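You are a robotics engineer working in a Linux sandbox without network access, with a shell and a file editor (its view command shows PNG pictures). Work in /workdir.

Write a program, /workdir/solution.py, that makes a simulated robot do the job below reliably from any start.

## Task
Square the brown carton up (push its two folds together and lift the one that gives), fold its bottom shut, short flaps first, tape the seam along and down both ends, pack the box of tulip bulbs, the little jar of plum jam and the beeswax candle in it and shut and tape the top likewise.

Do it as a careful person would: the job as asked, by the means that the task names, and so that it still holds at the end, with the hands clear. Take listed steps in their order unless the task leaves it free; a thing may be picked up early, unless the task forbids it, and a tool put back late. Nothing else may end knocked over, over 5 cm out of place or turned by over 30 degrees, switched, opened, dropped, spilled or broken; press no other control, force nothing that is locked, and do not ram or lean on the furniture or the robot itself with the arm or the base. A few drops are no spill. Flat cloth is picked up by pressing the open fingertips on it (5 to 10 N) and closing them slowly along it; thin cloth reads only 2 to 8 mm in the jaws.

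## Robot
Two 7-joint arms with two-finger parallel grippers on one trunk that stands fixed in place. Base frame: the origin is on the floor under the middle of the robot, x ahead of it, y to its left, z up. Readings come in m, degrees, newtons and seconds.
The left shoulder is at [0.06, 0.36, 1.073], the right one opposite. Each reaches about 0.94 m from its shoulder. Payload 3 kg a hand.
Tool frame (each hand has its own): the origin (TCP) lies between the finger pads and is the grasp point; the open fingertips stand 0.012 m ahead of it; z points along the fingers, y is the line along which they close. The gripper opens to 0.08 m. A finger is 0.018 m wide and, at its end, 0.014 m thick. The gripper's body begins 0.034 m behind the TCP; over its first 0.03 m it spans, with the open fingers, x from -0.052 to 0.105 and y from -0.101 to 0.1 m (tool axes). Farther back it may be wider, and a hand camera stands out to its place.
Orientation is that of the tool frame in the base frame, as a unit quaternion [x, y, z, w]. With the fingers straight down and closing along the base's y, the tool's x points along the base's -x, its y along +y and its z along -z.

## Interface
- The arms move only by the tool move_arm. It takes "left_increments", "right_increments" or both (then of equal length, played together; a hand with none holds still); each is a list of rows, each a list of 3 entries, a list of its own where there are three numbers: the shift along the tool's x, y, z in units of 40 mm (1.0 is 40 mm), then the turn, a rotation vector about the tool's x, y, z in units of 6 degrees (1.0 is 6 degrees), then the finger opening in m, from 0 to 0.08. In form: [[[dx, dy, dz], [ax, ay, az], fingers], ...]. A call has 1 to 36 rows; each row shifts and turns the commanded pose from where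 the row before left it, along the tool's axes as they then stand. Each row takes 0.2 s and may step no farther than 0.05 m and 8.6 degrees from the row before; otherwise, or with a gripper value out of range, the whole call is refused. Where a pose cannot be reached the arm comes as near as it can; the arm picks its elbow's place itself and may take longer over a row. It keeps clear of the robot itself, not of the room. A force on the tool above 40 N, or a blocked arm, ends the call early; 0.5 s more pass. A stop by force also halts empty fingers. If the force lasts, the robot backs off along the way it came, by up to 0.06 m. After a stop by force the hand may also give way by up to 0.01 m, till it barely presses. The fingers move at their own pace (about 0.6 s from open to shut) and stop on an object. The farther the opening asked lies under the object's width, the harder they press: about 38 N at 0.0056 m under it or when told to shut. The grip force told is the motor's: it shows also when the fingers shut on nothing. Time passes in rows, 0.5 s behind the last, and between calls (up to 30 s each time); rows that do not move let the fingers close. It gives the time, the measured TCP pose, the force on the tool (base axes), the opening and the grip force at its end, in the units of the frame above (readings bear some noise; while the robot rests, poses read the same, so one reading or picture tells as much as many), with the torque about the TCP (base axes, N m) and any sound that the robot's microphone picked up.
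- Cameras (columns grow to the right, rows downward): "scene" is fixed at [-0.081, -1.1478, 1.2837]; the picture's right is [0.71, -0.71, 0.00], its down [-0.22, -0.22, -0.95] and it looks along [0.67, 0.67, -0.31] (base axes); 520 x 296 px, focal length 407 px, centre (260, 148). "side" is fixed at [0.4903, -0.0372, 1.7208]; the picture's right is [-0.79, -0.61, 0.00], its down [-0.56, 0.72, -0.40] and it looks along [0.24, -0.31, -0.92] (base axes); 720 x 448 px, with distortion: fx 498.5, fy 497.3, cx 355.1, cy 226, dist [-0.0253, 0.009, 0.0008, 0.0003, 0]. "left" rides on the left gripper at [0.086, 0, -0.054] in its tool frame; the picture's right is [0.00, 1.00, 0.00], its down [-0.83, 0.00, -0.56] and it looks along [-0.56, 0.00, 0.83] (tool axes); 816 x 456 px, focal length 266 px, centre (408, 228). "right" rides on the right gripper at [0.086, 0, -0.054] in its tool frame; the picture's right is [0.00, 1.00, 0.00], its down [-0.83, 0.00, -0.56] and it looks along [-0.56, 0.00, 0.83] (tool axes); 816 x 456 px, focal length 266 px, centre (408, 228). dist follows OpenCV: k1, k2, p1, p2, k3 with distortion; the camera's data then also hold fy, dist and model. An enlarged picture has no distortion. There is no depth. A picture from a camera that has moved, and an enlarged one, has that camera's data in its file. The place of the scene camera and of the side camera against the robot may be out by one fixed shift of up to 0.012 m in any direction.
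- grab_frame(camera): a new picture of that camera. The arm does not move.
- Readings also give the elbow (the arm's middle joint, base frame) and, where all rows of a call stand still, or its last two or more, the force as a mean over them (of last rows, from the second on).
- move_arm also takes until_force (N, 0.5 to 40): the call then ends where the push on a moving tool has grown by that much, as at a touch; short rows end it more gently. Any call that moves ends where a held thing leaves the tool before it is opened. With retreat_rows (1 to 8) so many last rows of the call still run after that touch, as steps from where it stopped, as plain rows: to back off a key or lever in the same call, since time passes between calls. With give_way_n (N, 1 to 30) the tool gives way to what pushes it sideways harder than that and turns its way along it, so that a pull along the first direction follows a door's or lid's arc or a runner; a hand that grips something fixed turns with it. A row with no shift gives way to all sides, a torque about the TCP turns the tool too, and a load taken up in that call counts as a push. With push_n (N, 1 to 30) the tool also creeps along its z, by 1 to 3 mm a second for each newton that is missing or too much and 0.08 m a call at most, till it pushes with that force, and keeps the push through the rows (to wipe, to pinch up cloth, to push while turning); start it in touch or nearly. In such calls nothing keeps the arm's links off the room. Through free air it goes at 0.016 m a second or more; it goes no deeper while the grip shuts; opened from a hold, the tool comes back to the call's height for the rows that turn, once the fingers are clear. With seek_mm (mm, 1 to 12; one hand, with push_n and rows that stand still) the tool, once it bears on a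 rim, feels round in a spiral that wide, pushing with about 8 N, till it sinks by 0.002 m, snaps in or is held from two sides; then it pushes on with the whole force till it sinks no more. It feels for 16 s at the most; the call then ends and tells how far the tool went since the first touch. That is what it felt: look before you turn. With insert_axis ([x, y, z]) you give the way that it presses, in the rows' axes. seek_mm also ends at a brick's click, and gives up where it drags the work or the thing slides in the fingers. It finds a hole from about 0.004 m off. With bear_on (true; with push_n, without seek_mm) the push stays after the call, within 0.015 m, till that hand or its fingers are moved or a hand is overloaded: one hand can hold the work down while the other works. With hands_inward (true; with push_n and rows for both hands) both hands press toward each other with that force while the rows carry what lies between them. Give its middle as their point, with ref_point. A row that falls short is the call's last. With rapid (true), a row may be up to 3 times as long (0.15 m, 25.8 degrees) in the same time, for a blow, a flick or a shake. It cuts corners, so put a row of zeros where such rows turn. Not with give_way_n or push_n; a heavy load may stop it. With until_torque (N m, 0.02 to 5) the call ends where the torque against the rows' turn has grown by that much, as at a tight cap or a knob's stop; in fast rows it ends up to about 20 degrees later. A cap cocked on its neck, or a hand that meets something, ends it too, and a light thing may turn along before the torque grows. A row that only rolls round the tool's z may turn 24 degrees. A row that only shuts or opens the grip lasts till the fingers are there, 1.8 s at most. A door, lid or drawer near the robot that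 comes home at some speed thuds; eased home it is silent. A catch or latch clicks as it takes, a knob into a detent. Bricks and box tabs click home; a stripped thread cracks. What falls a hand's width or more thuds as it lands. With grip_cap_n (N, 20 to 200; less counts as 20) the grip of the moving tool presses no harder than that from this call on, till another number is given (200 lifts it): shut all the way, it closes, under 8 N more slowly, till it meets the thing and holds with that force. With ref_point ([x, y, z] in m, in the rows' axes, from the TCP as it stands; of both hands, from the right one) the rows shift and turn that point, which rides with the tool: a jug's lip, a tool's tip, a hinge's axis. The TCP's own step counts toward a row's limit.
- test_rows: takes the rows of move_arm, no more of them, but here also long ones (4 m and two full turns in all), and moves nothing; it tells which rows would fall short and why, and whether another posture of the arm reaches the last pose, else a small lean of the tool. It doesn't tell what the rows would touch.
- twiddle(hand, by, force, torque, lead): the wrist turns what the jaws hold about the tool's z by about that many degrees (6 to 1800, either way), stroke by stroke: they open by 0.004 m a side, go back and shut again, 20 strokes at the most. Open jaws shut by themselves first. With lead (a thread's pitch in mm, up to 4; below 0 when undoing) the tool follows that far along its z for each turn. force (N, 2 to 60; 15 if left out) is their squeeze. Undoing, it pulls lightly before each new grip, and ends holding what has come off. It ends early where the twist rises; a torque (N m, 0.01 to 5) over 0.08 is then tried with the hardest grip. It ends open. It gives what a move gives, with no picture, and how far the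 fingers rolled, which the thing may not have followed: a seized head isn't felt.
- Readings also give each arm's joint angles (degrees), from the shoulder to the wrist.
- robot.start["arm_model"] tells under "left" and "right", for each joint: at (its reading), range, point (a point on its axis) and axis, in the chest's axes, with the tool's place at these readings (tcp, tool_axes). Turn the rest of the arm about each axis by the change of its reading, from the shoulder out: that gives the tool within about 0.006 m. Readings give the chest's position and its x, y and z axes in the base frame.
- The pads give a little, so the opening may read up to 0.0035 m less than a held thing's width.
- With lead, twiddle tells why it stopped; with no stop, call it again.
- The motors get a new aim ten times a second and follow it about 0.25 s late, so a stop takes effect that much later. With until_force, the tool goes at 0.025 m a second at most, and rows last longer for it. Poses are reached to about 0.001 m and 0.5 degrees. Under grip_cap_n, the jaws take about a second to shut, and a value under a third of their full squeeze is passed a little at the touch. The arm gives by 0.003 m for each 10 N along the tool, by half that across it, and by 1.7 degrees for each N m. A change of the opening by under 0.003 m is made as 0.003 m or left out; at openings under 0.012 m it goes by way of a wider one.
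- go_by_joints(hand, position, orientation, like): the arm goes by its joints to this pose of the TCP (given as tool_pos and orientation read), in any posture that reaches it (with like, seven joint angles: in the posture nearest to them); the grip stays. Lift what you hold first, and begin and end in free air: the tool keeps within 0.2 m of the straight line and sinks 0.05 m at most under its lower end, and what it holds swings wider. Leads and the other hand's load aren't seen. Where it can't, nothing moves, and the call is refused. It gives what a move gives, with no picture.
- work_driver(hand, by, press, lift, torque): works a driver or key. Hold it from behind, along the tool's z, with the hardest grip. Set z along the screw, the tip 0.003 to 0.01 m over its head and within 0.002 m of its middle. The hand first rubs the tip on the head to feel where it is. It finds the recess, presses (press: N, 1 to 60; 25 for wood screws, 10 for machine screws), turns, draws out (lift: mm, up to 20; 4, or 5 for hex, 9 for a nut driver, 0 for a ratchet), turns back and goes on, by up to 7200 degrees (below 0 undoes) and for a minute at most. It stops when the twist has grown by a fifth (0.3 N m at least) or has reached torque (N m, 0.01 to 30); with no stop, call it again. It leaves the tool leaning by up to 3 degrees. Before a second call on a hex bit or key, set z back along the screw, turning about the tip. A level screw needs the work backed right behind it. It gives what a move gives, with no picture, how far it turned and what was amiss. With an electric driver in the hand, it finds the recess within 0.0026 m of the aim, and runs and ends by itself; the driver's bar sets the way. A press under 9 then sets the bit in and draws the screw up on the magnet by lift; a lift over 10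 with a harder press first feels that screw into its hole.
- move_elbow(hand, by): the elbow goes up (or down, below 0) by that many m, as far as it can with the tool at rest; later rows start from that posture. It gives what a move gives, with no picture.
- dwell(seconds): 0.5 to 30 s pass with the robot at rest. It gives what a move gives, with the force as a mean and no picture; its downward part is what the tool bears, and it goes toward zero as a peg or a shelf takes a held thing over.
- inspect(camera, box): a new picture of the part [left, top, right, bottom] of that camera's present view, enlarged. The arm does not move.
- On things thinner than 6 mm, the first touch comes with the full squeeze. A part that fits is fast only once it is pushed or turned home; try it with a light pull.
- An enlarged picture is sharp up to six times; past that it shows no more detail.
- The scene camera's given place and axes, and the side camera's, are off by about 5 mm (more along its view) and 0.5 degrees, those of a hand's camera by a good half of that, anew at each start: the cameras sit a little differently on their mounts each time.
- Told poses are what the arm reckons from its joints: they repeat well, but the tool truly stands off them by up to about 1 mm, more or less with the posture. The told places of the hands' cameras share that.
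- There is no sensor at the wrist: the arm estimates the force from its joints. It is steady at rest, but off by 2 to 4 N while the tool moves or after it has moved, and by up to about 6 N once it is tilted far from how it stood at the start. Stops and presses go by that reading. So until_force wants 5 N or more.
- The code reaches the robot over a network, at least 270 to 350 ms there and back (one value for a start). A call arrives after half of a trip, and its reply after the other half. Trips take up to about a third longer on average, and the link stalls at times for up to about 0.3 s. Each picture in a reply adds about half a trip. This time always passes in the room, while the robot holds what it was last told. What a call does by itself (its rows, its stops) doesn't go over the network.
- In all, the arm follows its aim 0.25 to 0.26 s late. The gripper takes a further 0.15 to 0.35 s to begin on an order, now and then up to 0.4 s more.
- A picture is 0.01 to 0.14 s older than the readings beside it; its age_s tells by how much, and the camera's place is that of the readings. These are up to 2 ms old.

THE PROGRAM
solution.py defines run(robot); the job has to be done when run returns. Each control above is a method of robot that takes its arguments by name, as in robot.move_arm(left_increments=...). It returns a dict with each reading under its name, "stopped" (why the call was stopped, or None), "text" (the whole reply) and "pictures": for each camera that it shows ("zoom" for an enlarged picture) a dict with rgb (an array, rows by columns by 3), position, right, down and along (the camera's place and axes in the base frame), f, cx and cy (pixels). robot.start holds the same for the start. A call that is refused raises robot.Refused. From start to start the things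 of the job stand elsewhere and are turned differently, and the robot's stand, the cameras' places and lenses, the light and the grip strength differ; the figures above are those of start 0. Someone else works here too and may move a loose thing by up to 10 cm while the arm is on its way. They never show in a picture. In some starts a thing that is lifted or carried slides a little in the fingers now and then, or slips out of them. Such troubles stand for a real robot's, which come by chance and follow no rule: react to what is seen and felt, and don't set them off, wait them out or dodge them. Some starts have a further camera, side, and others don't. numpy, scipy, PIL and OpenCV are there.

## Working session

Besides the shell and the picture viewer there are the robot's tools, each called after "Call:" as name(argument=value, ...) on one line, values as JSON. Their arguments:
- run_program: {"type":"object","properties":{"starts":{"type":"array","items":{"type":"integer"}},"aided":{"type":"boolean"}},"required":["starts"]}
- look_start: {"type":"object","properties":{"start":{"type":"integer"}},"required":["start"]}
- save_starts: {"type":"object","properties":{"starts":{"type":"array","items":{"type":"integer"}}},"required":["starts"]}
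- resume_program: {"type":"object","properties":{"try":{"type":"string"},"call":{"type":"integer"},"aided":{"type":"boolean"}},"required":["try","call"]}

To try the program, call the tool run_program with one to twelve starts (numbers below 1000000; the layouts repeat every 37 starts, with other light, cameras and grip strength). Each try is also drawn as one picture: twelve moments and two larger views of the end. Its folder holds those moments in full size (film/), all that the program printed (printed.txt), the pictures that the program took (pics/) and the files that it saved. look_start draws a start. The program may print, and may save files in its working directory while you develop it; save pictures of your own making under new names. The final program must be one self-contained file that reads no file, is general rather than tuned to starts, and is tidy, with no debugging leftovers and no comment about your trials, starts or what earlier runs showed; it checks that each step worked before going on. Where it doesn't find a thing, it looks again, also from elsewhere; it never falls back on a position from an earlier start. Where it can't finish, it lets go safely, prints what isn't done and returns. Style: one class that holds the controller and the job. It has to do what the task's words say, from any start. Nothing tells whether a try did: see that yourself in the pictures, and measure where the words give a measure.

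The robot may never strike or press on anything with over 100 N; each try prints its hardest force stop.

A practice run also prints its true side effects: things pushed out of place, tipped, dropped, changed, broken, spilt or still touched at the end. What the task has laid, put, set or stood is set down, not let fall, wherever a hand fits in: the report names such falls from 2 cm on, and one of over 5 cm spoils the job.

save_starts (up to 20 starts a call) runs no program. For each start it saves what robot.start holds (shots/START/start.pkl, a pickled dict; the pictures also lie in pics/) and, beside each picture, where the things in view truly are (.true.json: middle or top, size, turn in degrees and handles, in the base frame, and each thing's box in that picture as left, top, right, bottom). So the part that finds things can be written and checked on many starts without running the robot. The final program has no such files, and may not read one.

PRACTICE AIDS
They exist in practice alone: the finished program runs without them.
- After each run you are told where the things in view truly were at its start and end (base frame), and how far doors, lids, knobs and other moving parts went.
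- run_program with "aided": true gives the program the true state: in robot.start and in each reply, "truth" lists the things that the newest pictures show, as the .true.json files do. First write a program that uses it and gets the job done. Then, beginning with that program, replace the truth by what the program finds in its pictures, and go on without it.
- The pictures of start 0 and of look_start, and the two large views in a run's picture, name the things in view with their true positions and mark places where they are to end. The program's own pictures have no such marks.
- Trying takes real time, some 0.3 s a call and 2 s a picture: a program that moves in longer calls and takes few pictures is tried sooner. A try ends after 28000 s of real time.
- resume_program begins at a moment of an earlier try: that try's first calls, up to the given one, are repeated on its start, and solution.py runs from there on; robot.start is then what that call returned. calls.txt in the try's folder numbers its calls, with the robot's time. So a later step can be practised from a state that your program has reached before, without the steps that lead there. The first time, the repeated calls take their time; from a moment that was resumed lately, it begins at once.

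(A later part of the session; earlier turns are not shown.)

```bash
cd /workdir; ls; cat lib0.py; cat lg
```

```text
e1.py
k1.py
k2.py
k3.py
kin.py
lg
lib0.py
mont.py
pics
runs
shots
solution.py
start0
tmp
truth.py
viz.py
import numpy as np, json
from scipy.spatial.transform import Rotation as Rot
np.set_printoptions(precision=4, suppress=True, linewidth=160)
A = np.array
def unit(v):
    v = np.asarray(v, float); return v / np.linalg.norm(v)
def rot(axis, deg):
    if isinstance(axis, str): axis = np.eye(3)["xyz".index(axis)]
    return Rot.from_rotvec(unit(axis) * np.radians(deg)).as_matrix()
def frame(z, x):
    z = unit(z); x = np.asarray(x, float); x = unit(x - z * (x @ z))
    return np.column_stack([x, np.cross(z, x), z])
DOWN = frame([0, 0, -1], [-1, 0, 0])
def cam_pose(eye, at, up):
    """tool pose that puts the hand camera at eye, looking at `at`; picture's up near `up`."""
    al = unit(A(at) - A(eye)); dn = -A(up, float); dn = unit(dn - al * (dn @ al)); rt = np.cross(dn, al)
    Cw = np.column_stack([rt, dn, al])
    Ct = np.column_stack([[0, 1, 0], unit([-0.8276, 0, -0.5612]), unit([-0.5612, 0, 0.8276])])
    R = Cw @ Ct.T
    return A(eye) - R @ A([0.086, 0, -0.054]), R

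MODEL = {'left': {'at': [30.22, 5.54, 6.64, 115.36, -0.71, 59.15, 37.19], 'range': [[-164.0, 164.0], [-99.0, 99.0], [-164.0, 164.0], [6.0, 174.0], [-164.0, 164.0], [-33.0, 179.0], [-209.0, 119.0]], 'point': [[0.06, 0.36, 0.0], [0.06, 0.36, 0.0], [0.0863, 0.3447, 0.3145], [0.152, 0.2954, 0.3066], [0.4489, 0.0713, 0.1805], [0.4489, 0.0713, 0.1805], [0.5189, 0.018, 0.0735]], 'axis': [[0.0, 0.0, -1.0], [0.5033, 0.8641, 0.0], [-0.0833, 0.0485, -0.9953], [0.5994, 0.8003, -0.0112], [-0.6837, 0.5192, 0.5129], [0.6046, 0.7965, -0.0005], [0.0004, 0.0002, 1.0]], 'tcp': [0.5189, 0.018, -0.0265], 'tool_axes': [[-1.0, 0.0001, 0.0004], [0.0001, 1.0, -0.0002], [-0.0004, -0.0002, -1.0]]}, 'right': {'at': [-12.04, -44.81, 2.38, 160.52, 1.87, 64.32, -11.19], 'range': [[-164.0, 164.0], [-99.0, 99.0], [-164.0, 164.0], [6.0, 174.0], [-164.0, 164.0], [-33.0, 179.0], [-209.0, 119.0]], 'point': [[0.06, -0.36, 0.0], [0.06, -0.36, 0.0], [-0.1578, -0.3136, 0.2242], [-0.0999, -0.3224, 0.2823], [0.2752, -0.3936, 0.1899], [0.2752, -0.3936, 0.1899], [0.3614, -0.4106, 0.0828]], 'axis': [[0.0, 0.0, 1.0], [0.2085, 0.978, 0.0], [-0.6892, 0.147, 0.7095], [0.1795, 0.9833, -0.0293], [0.8839, -0.1743, -0.4341], [0.1935, 0.9811, 0.0002], [-0.0008, 0.0003, -1.0]], 'tcp': [0.3613, -0.4106, -0.0172], 'tool_axes': [[-1.0, -0.0005, 0.0008], [-0.0005, 1.0, 0.0003], [-0.0008, 0.0003, -1.0]]}}
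class Abort(Exception): pass
def run(robot):
    b = Bot(robot)
    try: go(b)
    except Abort as e:
        b.out("ABORT", e, b.r["left_joint angles"], b.r["right_joint angles"]); b.pic("side")
class Bot:
    def __init__(s, robot):
        s.robot = robot; s.r = robot.start; s.cmd = {}; s.g = {}; s.truth = robot.start.get("truth"); s.cams = dict(robot.start["pictures"]); s.n = 0; s.show = False; s.f = open("log.txt", "w")
        s.model = {}
        for h in ("left", "right"):
            m = robot.start.get("arm_model", MODEL)[h]; c = A([-0.0001, 0.0001, 1.0731]) if "arm_model" not in robot.start else A(robot.start["chest position"])
            s.model[h] = dict(at=np.radians(m["at"]), range=np.radians(m["range"]), point=A(m["point"]) + c, axis=A([unit(x) for x in m["axis"]]), tcp=A(m["tcp"]) + c, R=Rot.from_matrix(A(m["tool_axes"]).T).as_matrix())
            s.cmd[h] = s.pose(h); s.g[h] = 0.08 if s.r[h + "_finger_gap"] > 0.07 else (0.0 if s.r[h + "_gripper_force"] > 1 or s.r[h + "_finger_gap"] < 0.002 else s.r[h + "_finger_gap"])
    def out(s, *a):
        print(*a, file=s.f, flush=True)
    def pose(s, h):
        return A(s.r[h + "_tool_pos"], float), Rot.from_quat(s.r[h + "_orientation"]).as_matrix()
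    def force(s, h): return A(s.r[h + "_wrist_force"], float)
    def take(s, r):
        s.n += 1
        if "left_tool_pos" in r: s.r = r
        if r.get("truth"): s.truth = r["truth"]
        return r
    def T(s, name):
        tr = s.truth["things"] if isinstance(s.truth, dict) else s.truth
        for t in tr:
            if t["name"] == name: return t
    def angles(s):
        T = {t["name"]: t for t in s.truth or []}; o = ""
        for n in ("brown carton", "teal tape gun")[:1 + (s.show == 2)]:
            if n in T: t = T[n]; o += "%s(%s) y%s t%s " % (n[-3:], " ".join("%.0f" % (1000 * x) for x in t["centre"]), t["yaw"], t["tilt"])
        g = lambda n: "%.0f" % T["brown carton " + n]["now"] if "brown carton " + n in T else "?"
        o += "wall " + (g("left wall") if g("left wall") != "?" else g("right wall"))
        for e in ("bottom", "top"): o += " " + e[0] + "[LRFB " + " ".join(g("%s %s flap" % (k, e)) for k in ("left", "right", "front", "back")) + "]"
        return o
    def sync(s, *hs):
        for h in hs or ("left", "right"): s.cmd[h] = s.pose(h)
    def steps(s, a, b, v, w):
        return max(np.linalg.norm(b[0] - a[0]) / v, np.degrees(Rot.from_matrix(a[1].T @ b[1]).magnitude()) / w)
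    def interp(s, a, b, n):
        rv = Rot.from_matrix(a[1].T @ b[1]).as_rotvec()
        return [(a[0] + (b[0] - a[0]) * k / n, a[1] @ Rot.from_rotvec(rv * k / n).as_matrix(), b[2]) for k in range(1, n + 1)]
    def rows(s, start, pts):
        p, R = start; out = []
        for q, Q, g in pts:
            out.append([(R.T @ (q - p) / 0.04).tolist(), (np.degrees(Rot.from_matrix(R.T @ Q).as_rotvec()) / 6).tolist(), float(g)])
            p, R = q, Q
        return out
    def move(s, left=None, right=None, v=0.04, w=8.0, hold=0, tag="", soft=False, **kw):
        """left/right: waypoint or list of waypoints (pos, R[, grip]); None keeps."""
        W = {}
        for h, ws in (("left", left), ("right", right)):
            if ws is None: continue
            if isinstance(ws, tuple): ws = [ws]
            cur = (*s.cmd[h], s.g[h]); L = [cur]
            for x in ws:
                cur = (cur[0] if x[0] is None else A(x[0], float), cur[1] if x[1] is None else x[1], x[2] if len(x) > 2 else cur[2]); L.append(cur)
            W[h] = L
        m = max(len(L) for L in W.values())
        for L in W.values(): L += [L[-1]] * (m - len(L))
        P = {h: [] for h in W}
        for i in range(1, m):
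            n = max(1, int(np.ceil(max(s.steps(L[i - 1], L[i], v, w) for L in W.values()) - 1e-6)))
            for h, L in W.items(): P[h] += s.interp(L[i - 1], L[i], n)
        for h in P: P[h] += [P[h][-1]] * hold
        N = len(next(iter(P.values())))
        for i in range(0, N, 36):
            args = {h + "_increments": s.rows(s.cmd[h], P[h][i:i + 36]) for h in P}
            r = s.take(s.robot.move_arm(**args, **kw))
            for h in P:
                e = P[h][i:i + 36][-1]; s.cmd[h] = e[:2]; s.g[h] = e[2]
            s.log(tag, list(P))
            if "out of reach" in r["text"] or (r["stopped"] and "as was asked" not in r["stopped"] and not soft):
                raise Abort(tag)
            if r["stopped"]:
                s.sync(); break
        return r
    def log(s, tag, hs=("left", "right")):
        r = s.r; o = "#%d t%.0f %s" % (s.n, r["t"], tag); f = lambda v, k, n: " ".join(("%." + str(n) + "f") % (x * k) for x in v)
        for h in hs:
            p, R = s.pose(h); e = np.degrees(Rot.from_matrix(R.T @ s.cmd[h][1]).magnitude())
            o += " |%s p(%s) e(%s)%s F(%s) T(%s) g%.1f" % (h[0].upper(), f(p, 1000, 0), f(p - s.cmd[h][0], 1000, 0), "/%.1f" % e if e > 0.6 else "", f(r[h + "_wrist_force"], 1, 1), f(r[h + "_torque"], 1, 1), 1000 * r[h + "_finger_gap"])
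        if r["stopped"]: o += " STOP " + str(r["stopped"])[11:75]
        ex = [l for l in r["text"].split("\n") if l and not l.startswith(("left_", "right_", "t:", "chest", "stopped in")) and "joints allow" not in l and "mean" not in l]
        if ex: o += " TXT " + " / ".join(ex)[:220]
        if s.truth and s.show: o += " >> " + s.angles()
        s.out(o)
    def joints(s, h, p, R, like=None):
        kw = {} if like is None else {"like": list(like)}
        r = s.take(s.robot.go_by_joints(hand=h, position=[float(x) for x in p], orientation=Rot.from_matrix(R).as_quat().tolist(), **kw))
        s.cmd[h] = (A(p, float), R); s.log("joints", [h]); return r
    def pic(s, cam):
        return s.take(s.robot.grab_frame(camera=cam))["pictures"][cam]
    def zoom(s, cam, box):
        return s.take(s.robot.inspect(camera=cam, box=[int(b) for b in box]))["pictures"]["zoom"]
    def look(s, cam, pt, rad):
        c = s.cams.get(cam) if cam in ("scene", "side") else None
        if c is None: c = s.cams[cam] = s.pic(cam)
        d = A(pt) - c["position"]; z = d @ c["along"]; u = c["cx"] + c["f"] * (d @ c["right"]) / z; vv = c["cy"] + c["f"] * (d @ c["down"]) / z; rr = c["f"] * rad / z
        H, Wd = c["rgb"].shape[:2]
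        return s.zoom(cam, [max(0, u - rr), max(0, vv - rr), min(Wd, u + rr), min(H, vv + rr)])

    def fk(s, h, q):
        m = s.model[h]; R = np.eye(3); t = np.zeros(3); P = np.zeros((7, 3)); X = np.zeros((7, 3))
        turns = Rot.from_rotvec(m["axis"] * (q - m["at"])[:, None]).as_matrix()
        for i in range(7):
            P[i] = R @ m["point"][i] + t; X[i] = R @ m["axis"][i]
            t = t + R @ (m["point"][i] - turns[i] @ m["point"][i]); R = R @ turns[i]
        return R @ m["tcp"] + t, R @ m["R"], P, X
    def ik(s, h, pose, q, it=40):
        lo, hi = s.model[h]["range"].T; q = q.copy()
        for k in range(it):
            p, R, P, X = s.fk(h, q); e = np.r_[pose[0] - p, 0.3 * Rot.from_matrix(pose[1] @ R.T).as_rotvec()]
            J = np.vstack([np.cross(X, p - P).T, 0.3 * X.T]); Ji = J.T @ np.linalg.inv(J @ J.T + 2e-4 * np.eye(6)); dq = Ji @ e
            if k < it - 8:
                u = (2 * q - lo - hi) / (hi - lo); pull = -0.6 * u ** 5; pull[2] -= 0.08 * q[2]; dq += pull - Ji @ (J @ pull)
            q = np.clip(q + dq * min(1, 0.3 / (np.abs(dq).max() + 1e-9)), lo, hi)
        return q, np.linalg.norm(e)
    def q(s, h): return np.radians(s.r[h + "_joint angles"])
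    def posture(s, h, pose, then=()):
        lo, hi = s.model[h]["range"].T; d = pose[0] - s.model[h]["point"][0]; best = None
        strain = lambda q: np.sum(((2 * q - lo - hi) / (hi - lo)) ** 6) + 0.1 * abs(q[2]) + 0.3 * (q[5] < 0)
        for q5, q7 in [(a, b) for a in (0, 80, -80) for b in (-45, 60, -150)]:
            q, e = s.ik(h, pose, np.radians([np.degrees(np.arctan2(d[1], d[0])), 30, 0, 100, q5, 60, q7]))
            cost = 1000 * e + strain(q); k = q
            if e < 0.003:
                for p in then:
                    k, e2 = s.ik(h, p, k, 20); cost = max(cost, 1000 * e2 + strain(k))
            if best is None or cost < best[0]: best = cost, q, e
        if best[0] > 2: s.out("IK?", h, pose[0], best[0], np.degrees(best[1]))
        return best[1]
    def goto(s, v=0.05, w=8.5, tag="goto", then={}, **T):
        W = {}; N = 2
        for h, pose in T.items():
            q0, q1 = s.q(h), s.posture(h, pose, then.get(h, ())); u = np.linspace(0, 1, 25); L = [s.fk(h, q0 + (q1 - q0) * x)[:2] for x in u]
            ends = [(c[0] - l[0], Rot.from_matrix(c[1] @ l[1].T).as_rotvec()) for c, l in ((s.cmd[h], L[0]), (pose, L[-1]))]
            P = A([l[0] + ends[0][0] * (1 - x) + ends[1][0] * x for l, x in zip(L, u)]); P[:, 2] = np.maximum(P[:, 2], P[0, 2] + (P[-1, 2] - P[0, 2]) * u)
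            Q = [Rot.from_rotvec(ends[0][1] * (1 - x) + ends[1][1] * x).as_matrix() @ l[1] for l, x in zip(L, u)]
            W[h] = P, Q, pose[2] if len(pose) > 2 else s.g[h]
            N = max(N, int(np.ceil(24 * 1.03 * max(s.steps((P[i], Q[i]), (P[i + 1], Q[i + 1]), v, w) for i in range(24)))))
        from scipy.spatial.transform import Slerp
        x = np.linspace(0, 1, N + 1)[1:]
        return s.move(**{h: [(A([np.interp(t, u, P[:, k]) for k in range(3)]), Slerp(u, Rot.from_matrix(Q))(t).as_matrix(), g) for t in x] for h, (P, Q, g) in W.items()}, v=0.05, w=8.59, tag=tag)

    def grip(s, h, g, cap=None):
        kw = {} if cap is None else {"grip_cap_n": cap}
        return s.move(**{h: (None, None, g)}, tag="grip", **kw)
    def shift(s, h, d, **kw):
        return s.move(**{h: (s.cmd[h][0] + A(d, float), None)}, **kw)
    def carry(s, h, p, yaw, q, yaw2, zg, tilt=0):
        R = rot("z", yaw) @ rot("y", -tilt) @ DOWN; Q = rot("z", yaw2) @ rot("y", -tilt) @ DOWN
        s.move(**{h: [(A([p[0], p[1], 0.92]), R, 0.08), (A([p[0], p[1], zg]), R)]}, tag="at")
        s.grip(h, 0.0, 20)
        s.move(**{h: [(A([p[0], p[1], 0.90]), R), (A([q[0], q[1], 0.90]), Q), (A([q[0], q[1], zg + 0.001]), Q)]}, v=0.03, tag="carried")
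        s.grip(h, 0.08); s.shift(h, [0, 0, 0.12])

Z = A([0, 0, 1.0])
Z = A([0, 0, 1.0])
def heading(yaw): return A([np.cos(np.radians(yaw)), np.sin(np.radians(yaw)), 0])
def clamp(P, m, r, beta, g=0.04):
    t = np.radians(beta); z = m * np.cos(t) + r * np.sin(t); x = m * np.sin(t) - r * np.cos(t)
    return P - z * 0.012 - x * 0.009 * np.clip(beta / 8, -1, 1), frame(z, x), g
def heading(yaw): return A([np.cos(np.radians(yaw)), np.sin(np.radians(yaw)), 0])
#!/bin/bash
cd /workdir; date +%H:%M; d=$(ls -d runs/* | tail -1); echo $d
sed -e 's/ TXT stops so far[^>]*//' $d/log.txt | sed -e "${1:-s/a/a/}" | cut -c1-${2:-300}
```

```bash
cd /workdir; for r in 019 020; do echo "=== $r"; sed -n '/^def go/,$p' runs/${r}_start0/solution.py; done; ls runs; ls runs/020_start0
```

```text
=== 019
def go(b):
    robot=b.robot; b.show=True
    c=b.T("brown carton"); yaw=np.radians(c["yaw"]); a=A([np.cos(yaw),np.sin(yaw),0]); C=A([*c["centre"][:2],0.77]); bb=np.cross(Z,a)
    g=0.024
    def pose(al,pre):
        x=np.radians(al); t=np.radians(np.interp(al,[38,60,90,120,170],[35,35,48,62,85]))
        z=-a*np.cos(t)-Z*np.sin(t); bis=-a*np.cos(x/2)-Z*np.sin(x/2)
        depth=g/2/np.tan(x/2)-0.0035/np.sin(x/2)
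        return C+0.1*a+Z*0.0035+0.14*(a*np.cos(x)+Z*np.sin(x))+bis*(depth+pre)-z*0.012, frame(z,-bb), g
    b.move(right=[(b.cmd["right"][0]+Z*0.06+a*0.03,None),pose(49,-0.05),pose(49,-0.01)],v=0.03,tag="at")
    b.move(right=pose(49,0.012),v=0.005,tag="in")
    for als in ([55,60],[65,70,75,80,85]):
        b.move(right=[pose(x,np.interp(x,[50,85],[0.012,0.010])) for x in als],v=0.01,w=3,tag="arc%d"%als[-1],hold=2)
    b.move(left=[(b.cmd["left"][0]-a*0.03+Z*0.01,None),(b.cmd["left"][0]-a*0.05+Z*0.25,None)],tag="Laway")
    for als in ([90,95,100],[105,110,115,120],[125,130,135,140],[145,150,155,160]):
        r=b.move(right=[pose(x,0.006) for x in als],v=0.01,w=3,tag="arc%d"%als[-1],hold=2)
        if np.linalg.norm(b.force("right"))>20: break
    b.look("scene",C+Z*0.07,0.2)
    e=als[-1]
    b.move(right=[pose(x,0.003-0.0006*max(0,110-x)) for x in np.arange(e,69,-10)],v=0.015,w=3,tag="back")
    b.shift("right",Z*0.06+a*0.05,v=0.01,tag="release")
    b.take(robot.dwell(seconds=2)); b.log("dwell",[])
=== 020
def go(b):
    robot=b.robot; b.show=True
    c=b.T("brown carton"); yaw=np.radians(c["yaw"]); a=A([np.cos(yaw),np.sin(yaw),0]); C=A([*c["centre"][:2],0.77]); bb=np.cross(Z,a)
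    g=0.024; b.g["right"]=g; b.g["left"]=0
    def pose(al,pre):
        x=np.radians(al); t=np.radians(np.interp(al,[38,60,90,120,170],[35,35,48,62,85]))
        z=-a*np.cos(t)-Z*np.sin(t); bis=-a*np.cos(x/2)-Z*np.sin(x/2)
        depth=g/2/np.tan(x/2)-0.0035/np.sin(x/2)
        return C+0.1*a+Z*0.0035+0.14*(a*np.cos(x)+Z*np.sin(x))+bis*(depth+pre)-z*0.012, frame(z,-bb), g
    b.move(right=pose(85,0.008),v=0.005,tag="in",soft=True)
    b.move(left=[(b.cmd["left"][0]-a*0.03+Z*0.01,None),(b.cmd["left"][0]-a*0.05+Z*0.25,None)],tag="Laway",soft=True)
    for als in ([90,95,100],[105,110,115,120],[125,130,135,140],[145,150,155,160],[165,170]):
        r=b.move(right=[pose(x,0.006) for x in als],v=0.01,w=3,tag="arc%d"%als[-1],hold=2,soft=True)
        if np.linalg.norm(b.force("right"))>20: break
    b.look("scene",C+Z*0.07,0.2)
    e=als[-1]
    b.move(right=[pose(x,0.003-0.0006*max(0,110-x)) for x in np.arange(e,69,-10)],v=0.015,w=3,tag="back",soft=True)
    b.shift("right",Z*0.06+a*0.05,v=0.01,tag="release",soft=True)
    b.take(robot.dwell(seconds=2)); b.log("dwell",[])
    b.look("scene",C+Z*0.07,0.2)
    b.take(robot.dwell(seconds=10)); b.log("dwell",[])
003_start0
004_start0
005_start0
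006_start0
007_start0
008_start0
009_start0
010_start0
011_start0
012_start0
013_start0
014_start0
015_start0
016_start0
017_start0
018_start0
019_start0
020_start0
021_start0
022_start0
023_start0
024_start0
025_start0
026_start0
027_start0
028_start0
029_start0
030_start0
031_start0
032_start0
033_start0
034_start0
035_start0
036_start0
037_start0
038_start0
039_start0
040_start0
041_start0
042_start0
043_start0
044_start0
045_start0
046_start0
calls.txt
film
film.png
log.txt
pics
printed.txt
solution.py
```

```bash
cd /workdir; for r in 017 018 031 034 035; do echo "=== $r"; sed -n '/^def go(/,$p' runs/${r}_start0/solution.py; done; for r in 017 018 019 020; do echo "== $r"; sed -e 's/ TXT stops so far[^>]*//' runs/${r}_start0/log.txt | cut -c1-220; done
```

```text
=== 017
=== 018
def go(b):
    robot=b.robot; b.show=True
    c=b.T("brown carton"); yaw=np.radians(c["yaw"]); a=A([np.cos(yaw),np.sin(yaw),0]); C=A([*c["centre"][:2],0.77])
    def pose(al,pre):
        x=np.radians(al); t=np.radians(np.interp(al,[38,90,120,170],[60,38,15,0]))
        z=-a*np.sin(t)-Z*np.cos(t)
        return C+0.1*a+Z*0.0035+0.14*(a*np.cos(x)+Z*np.sin(x))-z*(0.016-pre), frame(z,-a+Z*0.01)
    R0=b.cmd["right"][1]
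    b.move(right=[(b.cmd["right"][0]+Z*0.1+a*0.03,None),(None,rot('z',-90)@R0),(None,rot('z',-179)@R0),pose(38,-0.03),pose(38,0)],v=0.03,tag="at")
    for als in ([45,50,55,60],[65,70,75,80,85]):
        b.move(right=[pose(x,np.interp(x,[60,85],[0.003,0.007])) for x in als],v=0.01,w=3,tag="arc%d"%als[-1],hold=2)
    b.move(left=[(b.cmd["left"][0]-a*0.03+Z*0.01,None),(b.cmd["left"][0]-a*0.05+Z*0.25,None)],tag="Laway")
    for als in ([90,95,100],[105,110,115,120],[125,130,135,140],[145,150,155,160]):
        r=b.move(right=[pose(x,0.006) for x in als],v=0.01,w=3,tag="arc%d"%als[-1],hold=2)
        if r["stopped"] or np.linalg.norm(b.force("right"))>22: break
    b.look("scene",C+Z*0.07,0.2)
    e=als[-1]
    b.move(right=[pose(x,0.003-0.0006*max(0,120-x)) for x in np.arange(e,69,-10)],v=0.015,w=3,tag="back")
    b.shift("right",Z*0.06+a*0.05,v=0.01,tag="release")
    b.take(robot.dwell(seconds=2)); b.log("dwell",[])
=== 031
def go(b):
    robot=b.robot; b.show=True
    c=b.T("brown carton"); yaw=c["yaw"]; a=heading(yaw); C=A([*c["centre"][:2],0.77]); bb=np.cross(Z,a)
    O=C+a*0.005+Z*0.073
    def pose(side,t,off,O,yaw):
        a=heading(yaw); bb=np.cross(Z,a); Q=rot(a,-t); r=Q@rot(a,40)@-Z
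        return clamp(O+Q@(Z*0.027-bb*0.005)+side*a*(0.1035+off),-side*a,r,10,0.035)
    S={"left":-1,"right":1}
    def both(L,**kw): return b.move(**{h:[pose(s,*x) for x in L] for h,s in S.items()},**kw)
    both([(0,0.05,O+Z*0.12,yaw),(0,0.03,O,yaw),(0,0.012,O,yaw)],tag="near",hold=1)
    both([(0,-0.0035,O,yaw)],v=0.004,tag="in",hold=2)
    E=A([0.65,-0.2,0.77+0.118])
    both([(0,-0.0035,O+Z*0.03,yaw)],v=0.01,tag="lift",hold=1)
    both([(t,-0.0035,O+(E-O)*t/90+Z*np.interp(t,[0,30,60,90],[0.03,0.06,0.05,0.02]),yaw+(-80-yaw)*t/90) for t in range(10,91,10)],v=0.02,w=5,tag="turn",hold=1)
    both([(90,-0.0035,E+Z*0.002,-80)],v=0.005,tag="down",hold=1)
    both([(90,-0.0035,E-Z*0.001,-80)],v=0.005,tag="down",hold=1)
    b.look("scene",O,0.25)
    both([(90,0.03,E,-80)],v=0.01,tag="out")
    both([(90,0.07,E+Z*0.15,-80)],tag="up")
    b.look("side",O,0.25)
    for t in b.truth:
        if "carton" in t["name"]: b.out(t)
=== 034
def go(b):
    robot=b.robot; b.show=True
    c=b.T("brown carton"); yaw=c["yaw"]; a=heading(yaw); n=np.cross(Z,a); O=A([*c["centre"][:2],0.77])+n*0.0717
    S={"left":-1,"right":1}
    def pose(s,al,off=0.0,up=0):
        o=s*a; H=O+o*0.1018+Z*0.163; t=np.radians(15); R=frame(-Z*np.cos(t)-o*np.sin(t),-n); yi=-o*np.cos(t)+Z*np.sin(t)
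        rho=np.interp(al,[0,45,90,135],[0.05,0.05,0.042,0.045])
        x=np.radians(al); nf=o*np.cos(x)+Z*np.sin(x); tip=H+rho*(Z*np.cos(x)-o*np.sin(x))+(0.0015+off+0.007*abs(nf@yi))*nf
        return tip-yi*0.047-R[:,2]*0.012+Z*up,R,0.08
    def both(L,**kw): return b.move(**{h:[pose(s,*x) for x in L] for h,s in S.items()},**kw)
    b.goto(**{h:pose(s,0,0.04,0.1) for h,s in S.items()}); both([(0,0.02)],tag="near")
    for mx in (30,60,90,110,125,135):
        both([(x,) for x in list(range(max(0,mx-80),mx,10))+[mx]],v=0.012,tag="fold%d"%mx,hold=2)
        both([(x,) for x in range(mx-10,max(-11,mx-71),-10)],v=0.012,tag="rest",hold=4)
    both([(0,0.04,0.1)],tag="up")
    b.look("side",O+Z*0.15,0.2)
=== 035
def go(b):
    robot=b.robot; b.show=True
    O,yaw,a,n=carton(b)
    def pin(O,yaw,up=0,g=0.04):
        n=np.cross(Z,heading(yaw)); return O-n*0.0717+Z*(0.218+up),frame(-Z,-heading(yaw)),g
    b.goto(left=(A([0.5,0.15,1.1]),DOWN),right=pin(O,yaw,0.07))
    b.move(right=pin(O,yaw),v=0.02,tag="at"); b.grip("right",0,20)
    E=A([0.635,-0.12,0.77])
    b.move(right=[pin(O+(E-O)*t,yaw+(-20-yaw)*t,0.001,0) for t in np.linspace(0,1,7)[1:]],v=0.015,w=5,tag="turn")
    b.grip("right",0.04); b.shift("right",Z*0.07)
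    O,yaw,a,n=carton(b)
    S={"left":1,"right":-1}
    def pose(s,al,off=0.0,up=0):
        o=s*n; H=O+o*0.0717+Z*0.167; t=np.radians(15); R=frame(-Z*np.cos(t)-o*np.sin(t),-a); yi=-o*np.cos(t)+Z*np.sin(t)
        R=frame(-Z*np.cos(t)-o*np.sin(t),-a); rho=np.interp(al,[0,45,90],[0.05,0.04,0.022])
        t=np.radians(25); R=frame(-Z*np.cos(t)-o*np.sin(t),o); rho=np.interp(al,[0,45,90],[0.055,0.05,0.035])
        x=np.radians(al); nf=o*np.cos(x)+Z*np.sin(x); tip=H+rho*(Z*np.cos(x)-o*np.sin(x))+(0.0015+off+0.009*abs(nf@R[:,0]))*nf
        return tip-R[:,2]*0.012+Z*up,R,0.04
    def both(L,**kw): return b.move(**{h:[pose(s,*x) for x in L] for h,s in S.items()},**kw)
    b.goto(**{h:pose(s,0,0.04,0.06) for h,s in S.items()}); both([(0,0.02)],tag="near")
    for mx in (10,20,30,50,70,90,95):
        both([(mx,)],v=0.008,tag="fold%d"%mx,hold=2)
    b.look("scene",O+Z*0.15,0.2)
    both([(x,) for x in range(80,19,-10)],v=0.012,tag="rest",hold=4)
    both([(0,0.04,0.1)],tag="up")
    b.look("scene",O+Z*0.15,0.2)
== 017
#1 t102 at |R p(641 -474 971) e(-10 -55 103)/55.9 F(1.0 -0.8 -0.1) T(0.0 0.2 0.2) g0.0 TXT right hand out of reach, approached as far as the arm can: row 26 (row 26: joint 7 at its end (1 is at the shoulder); short by 0.
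#2 t105 arc60 |R p(669 -427 958) e(11 -51 55)/55.7 F(0.6 -0.8 0.7) T(-0.0 0.1 0.1) g0.0 >> ton(686 -198 772) y-99.0 t0 wall 38 b[LRFB 0 -0 0 0] t[LRFB 0 -0 0 0]
#3 t109 arc85 |R p(695 -383 920) e(28 -68 -0)/55.9 F(0.6 0.2 0.3) T(-0.1 0.2 0.1) g0.0 >> ton(686 -198 772) y-99.0 t0 wall 38 b[LRFB 0 -0 0 0] t[LRFB 0 -0 0 0]
#4 t112 Laway |L p(711 -37 1035) e(1 -0 -1) F(-0.6 -2.0 -0.1) T(0.2 0.0 -0.1) g0.0 >> ton(686 -198 772) y-99.0 t0 wall 38 b[LRFB 0 -0 0 0] t[LRFB 0 -0 0 0]
#5 t114 arc100 |R p(707 -363 890) e(34 -85 -30)/55.9 F(-0.4 0.0 0.4) T(0.0 0.1 0.2) g0.0 >> ton(686 -198 772) y-99.0 t0 wall 38 b[LRFB 0 -0 0 0] t[LRFB 0 -0 0 0]
#6 t117 arc120 |R p(716 -348 843) e(35 -118 -61)/55.9 F(-0.1 -0.1 2.8) T(0.0 -0.0 0.2) g0.0 >> ton(682 -185 772) y-96.0 t0 wall 20 b[LRFB 0 -0 0 0] t[LRFB 0 -0 0 0]
#7 t120 arc140 |R p(717 -348 802) e(30 -155 -71)/52.6 F(-4.9 -0.8 21.1) T(1.7 -0.9 0.5) g0.0 >> ton(682 -184 772) y-96.0 t0 wall 2 b[LRFB 0 -0 0 0] t[LRFB 0 -0 0 1]
#8 t121 arc160 |R p(720 -345 799) e(29 -178 -32)/44.6 F(-0.1 3.1 5.8) T(0.3 -0.2 0.2) g9.9 STOP row 4 (right hand): the force on the tool passed its limit at 42>> ton(681 -179 772) y-95.0 t0 wall 2 b[LRFB 0 -0 0 0] t[LRF
#11 t127 back |R p(684 -210 889) e(22 146 -49)/33.7 F(0.5 0.4 -0.3) T(-0.0 0.1 0.2) g0.0 TXT right hand out of reach, approached as far as the arm can: row 22 (row 22: joint 2, 7 at its end (1 is at the shoulder); short 
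#12 t129 back |R p(681 -218 893) e(23 157 -42)/35.1 F(1.1 -0.2 -0.8) T(-0.0 0.2 0.2) g0.0 TXT right hand out of reach, approached as far as the arm can: row 2 (row 2: joint 2, 7 at its end (1 is at the shoulder); short b
#13 t131 release |R p(680 -223 971) e(30 201 -24)/35.1 F(-0.4 -0.1 -2.4) T(0.0 0.0 0.1) g0.0>> ton(676 -173 772) y-94.0 t0 wall 7 b[LRFB 0 -0 0 0] t[LRFB 0 -0 0 0]
#14 t134 dwell>> ton(676 -173 772) y-94.0 t0 wall 7 b[LRFB 0 -0 0 0] t[LRFB 0 -0 0 0]
== 018
#1 t103 at |R p(651 -420 868) e(-0 -0 0) F(0.8 0.0 -0.4) T(-0.2 0.3 0.3) g0.0 >> ton(686 -198 772) y-99.0 t0 wall 38 b[LRFB 0 -0 0 0] t[LRFB 0 -0 0 0]
#2 t106 arc60 |R p(658 -376 904) e(0 -1 1) F(1.8 -1.4 -1.5) T(0.1 0.3 0.2) g0.0 >> ton(686 -196 772) y-99.0 t0 wall 37 b[LRFB 0 -0 0 0] t[LRFB 0 -0 0 0]
#3 t109 arc85 |R p(667 -315 920) e(-0 -1 0) F(1.5 -0.4 -0.8) T(0.1 0.4 0.3) g0.0 >> ton(686 -196 772) y-99.0 t0 wall 37 b[LRFB 0 -0 0 0] t[LRFB 0 -0 0 0]
#4 t111 Laway |L p(710 -36 1036) e(0 1 0) F(-1.3 -1.3 -0.3) T(0.1 -0.1 0.0) g0.0 >> ton(686 -196 772) y-99.0 t0 wall 37 b[LRFB 0 -0 0 0] t[LRFB 0 -0 0 0]
#5 t114 arc100 |R p(674 -278 921) e(1 -0 1) F(0.3 -1.2 -0.2) T(0.0 0.2 0.1) g0.0 >> ton(686 -196 772) y-99.0 t0 wall 37 b[LRFB 0 -0 0 0] t[LRFB 0 -0 0 0]
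#6 t116 arc120 |R p(682 -231 905) e(1 -1 1) F(-0.5 -0.9 0.6) T(0.1 -0.0 -0.0) g0.0 >> ton(686 -196 772) y-99.0 t0 wall 37 b[LRFB 0 -0 0 0] t[LRFB 0 -0 0 0]
#7 t119 arc140 |R p(688 -193 874) e(1 -1 0) F(0.3 -0.3 0.0) T(-0.1 0.1 0.2) g0.0 >> ton(686 -196 772) y-99.0 t0 wall 37 b[LRFB 0 -0 0 0] t[LRFB 0 -0 0 0]
#8 t122 arc160 |R p(692 -168 832) e(1 -0 1) F(0.0 -1.5 1.2) T(0.0 0.1 0.1) g0.0 >> ton(686 -195 772) y-99.0 t0 wall 27 b[LRFB 0 -0 0 0] t[LRFB 0 -0 0 0]
#11 t129 back |R p(658 -375 936) e(0 -1 1) F(1.8 -0.6 -1.1) T(0.1 0.4 0.4) g0.0 >> ton(686 -195 772) y-99.0 t0 wall 27 b[LRFB 0 -0 0 0] t[LRFB 0 -0 0 0]
#12 t131 release |R p(650 -425 995) e(-0 -1 0) F(1.2 0.2 -2.5) T(0.1 0.3 0.2) g0.0 >> ton(686 -195 772) y-99.0 t0 wall 27 b[LRFB 0 -0 0 0] t[LRFB 0 -0 0 0]
#13 t134 dwell >> ton(686 -195 772) y-99.0 t0 wall 27 b[LRFB 0 -0 0 0] t[LRFB 0 -0 0 0]
== 019
#1 t85 at |R p(653 -391 882) e(1 1 -0) F(1.2 -2.2 0.5) T(0.0 0.4 0.3) g24.0 >> ton(683 -200 772) y-99.0 t0 wall 49 b[LRFB 0 -0 0 0] t[LRFB 0 -0 0 0]
#2 t87 in |R p(656 -377 878) e(1 -5 4) F(-1.3 -10.6 7.7) T(0.2 0.2 0.3) g24.8 >> ton(685 -194 772) y-99.0 t0 wall 48 b[LRFB 0 -0 0 0] t[LRFB 0 -0 0 0]
#3 t89 arc60 |R p(659 -359 891) e(1 -3 2) F(-0.1 -8.6 1.9) T(0.3 0.2 0.3) g27.0 >> ton(685 -194 772) y-99.0 t0 wall 58 b[LRFB 0 -0 0 0] t[LRFB 0 -0 0 0]
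#4 t93 arc85 |R p(669 -309 918) e(2 -3 8)/0.7 F(0.1 -1.2 -0.4) T(-0.1 0.1 0.2) g23.8 STOP row 12 (right hand): the held thing left the tool; the commanded >> ton(686 -197 772) y-99.0 t0 wall 85 b[LRFB 0 -0 0 0] t[LRFB 0 
ABORT arc85 [13.2, 63.4, 24.3, 72.0, 16.6, 39.1, -88.2] [-16.7, 24.0, 13.0, 114.7, 53.1, 51.8, -33.4]
== 020
#1 t94 in |R p(669 -306 917) e(0 -2 6) F(0.2 -4.3 9.9) T(0.4 0.2 0.2) g24.5 >> ton(686 -197 772) y-99.0 t0 wall 86 b[LRFB 0 -0 0 0] t[LRFB 0 -0 0 0]
#2 t96 Laway |L p(712 -32 1037) e(0 0 0) F(0.7 -2.1 0.8) T(0.3 0.1 -0.1) g0.0 >> ton(686 -197 772) y-99.0 t0 wall 87 b[LRFB 0 -0 0 0] t[LRFB 0 -0 0 0]
#3 t99 arc100 |R p(675 -272 916) e(1 -0 4) F(1.8 -1.9 7.1) T(0.1 0.3 0.3) g25.1 >> ton(686 -197 772) y-99.0 t0 wall 101 b[LRFB 0 -0 0 0] t[LRFB 0 -0 0 0]
#4 t101 arc120 |R p(678 -251 912) e(-4 -23 15)/5.5 F(0.8 -2.3 0.4) T(0.2 0.2 0.3) g23.8 STOP row 4 (right hand): the held thing left the tool; the commanded  >> ton(686 -195 772) y-99.0 t0 wall 110 b[LRFB 0 -0 0 0] t[LRF
#5 t104 arc140 |R p(690 -197 883) e(3 -5 14)/1.0 F(-4.5 -10.5 26.4) T(0.5 0.2 0.2) g23.8 >> ton(691 -193 772) y-99.0 t0 wall 135 b[LRFB 0 -0 0 0] t[LRFB 0 -0 0 0]
#8 t109 back |R p(660 -360 918) e(0 -0 -1) F(3.2 0.8 -0.8) T(0.0 0.6 0.4) g23.7 >> ton(687 -199 772) y-99.0 t0 wall 86 b[LRFB 0 -0 0 0] t[LRFB 0 -0 0 0]
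#9 t111 release |R p(652 -410 977) e(-0 -0 -1) F(1.5 0.6 -1.6) T(0.0 0.4 0.2) g23.7 >> ton(687 -199 772) y-99.0 t0 wall 86 b[LRFB 0 -0 0 0] t[LRFB 0 -0 0 0]
#10 t114 dwell >> ton(687 -199 772) y-99.0 t0 wall 86 b[LRFB 0 -0 0 0] t[LRFB 0 -0 0 0]
#12 t125 dwell >> ton(687 -199 772) y-99.0 t0 wall 86 b[LRFB 0 -0 0 0] t[LRFB 0 -0 0 0]
```

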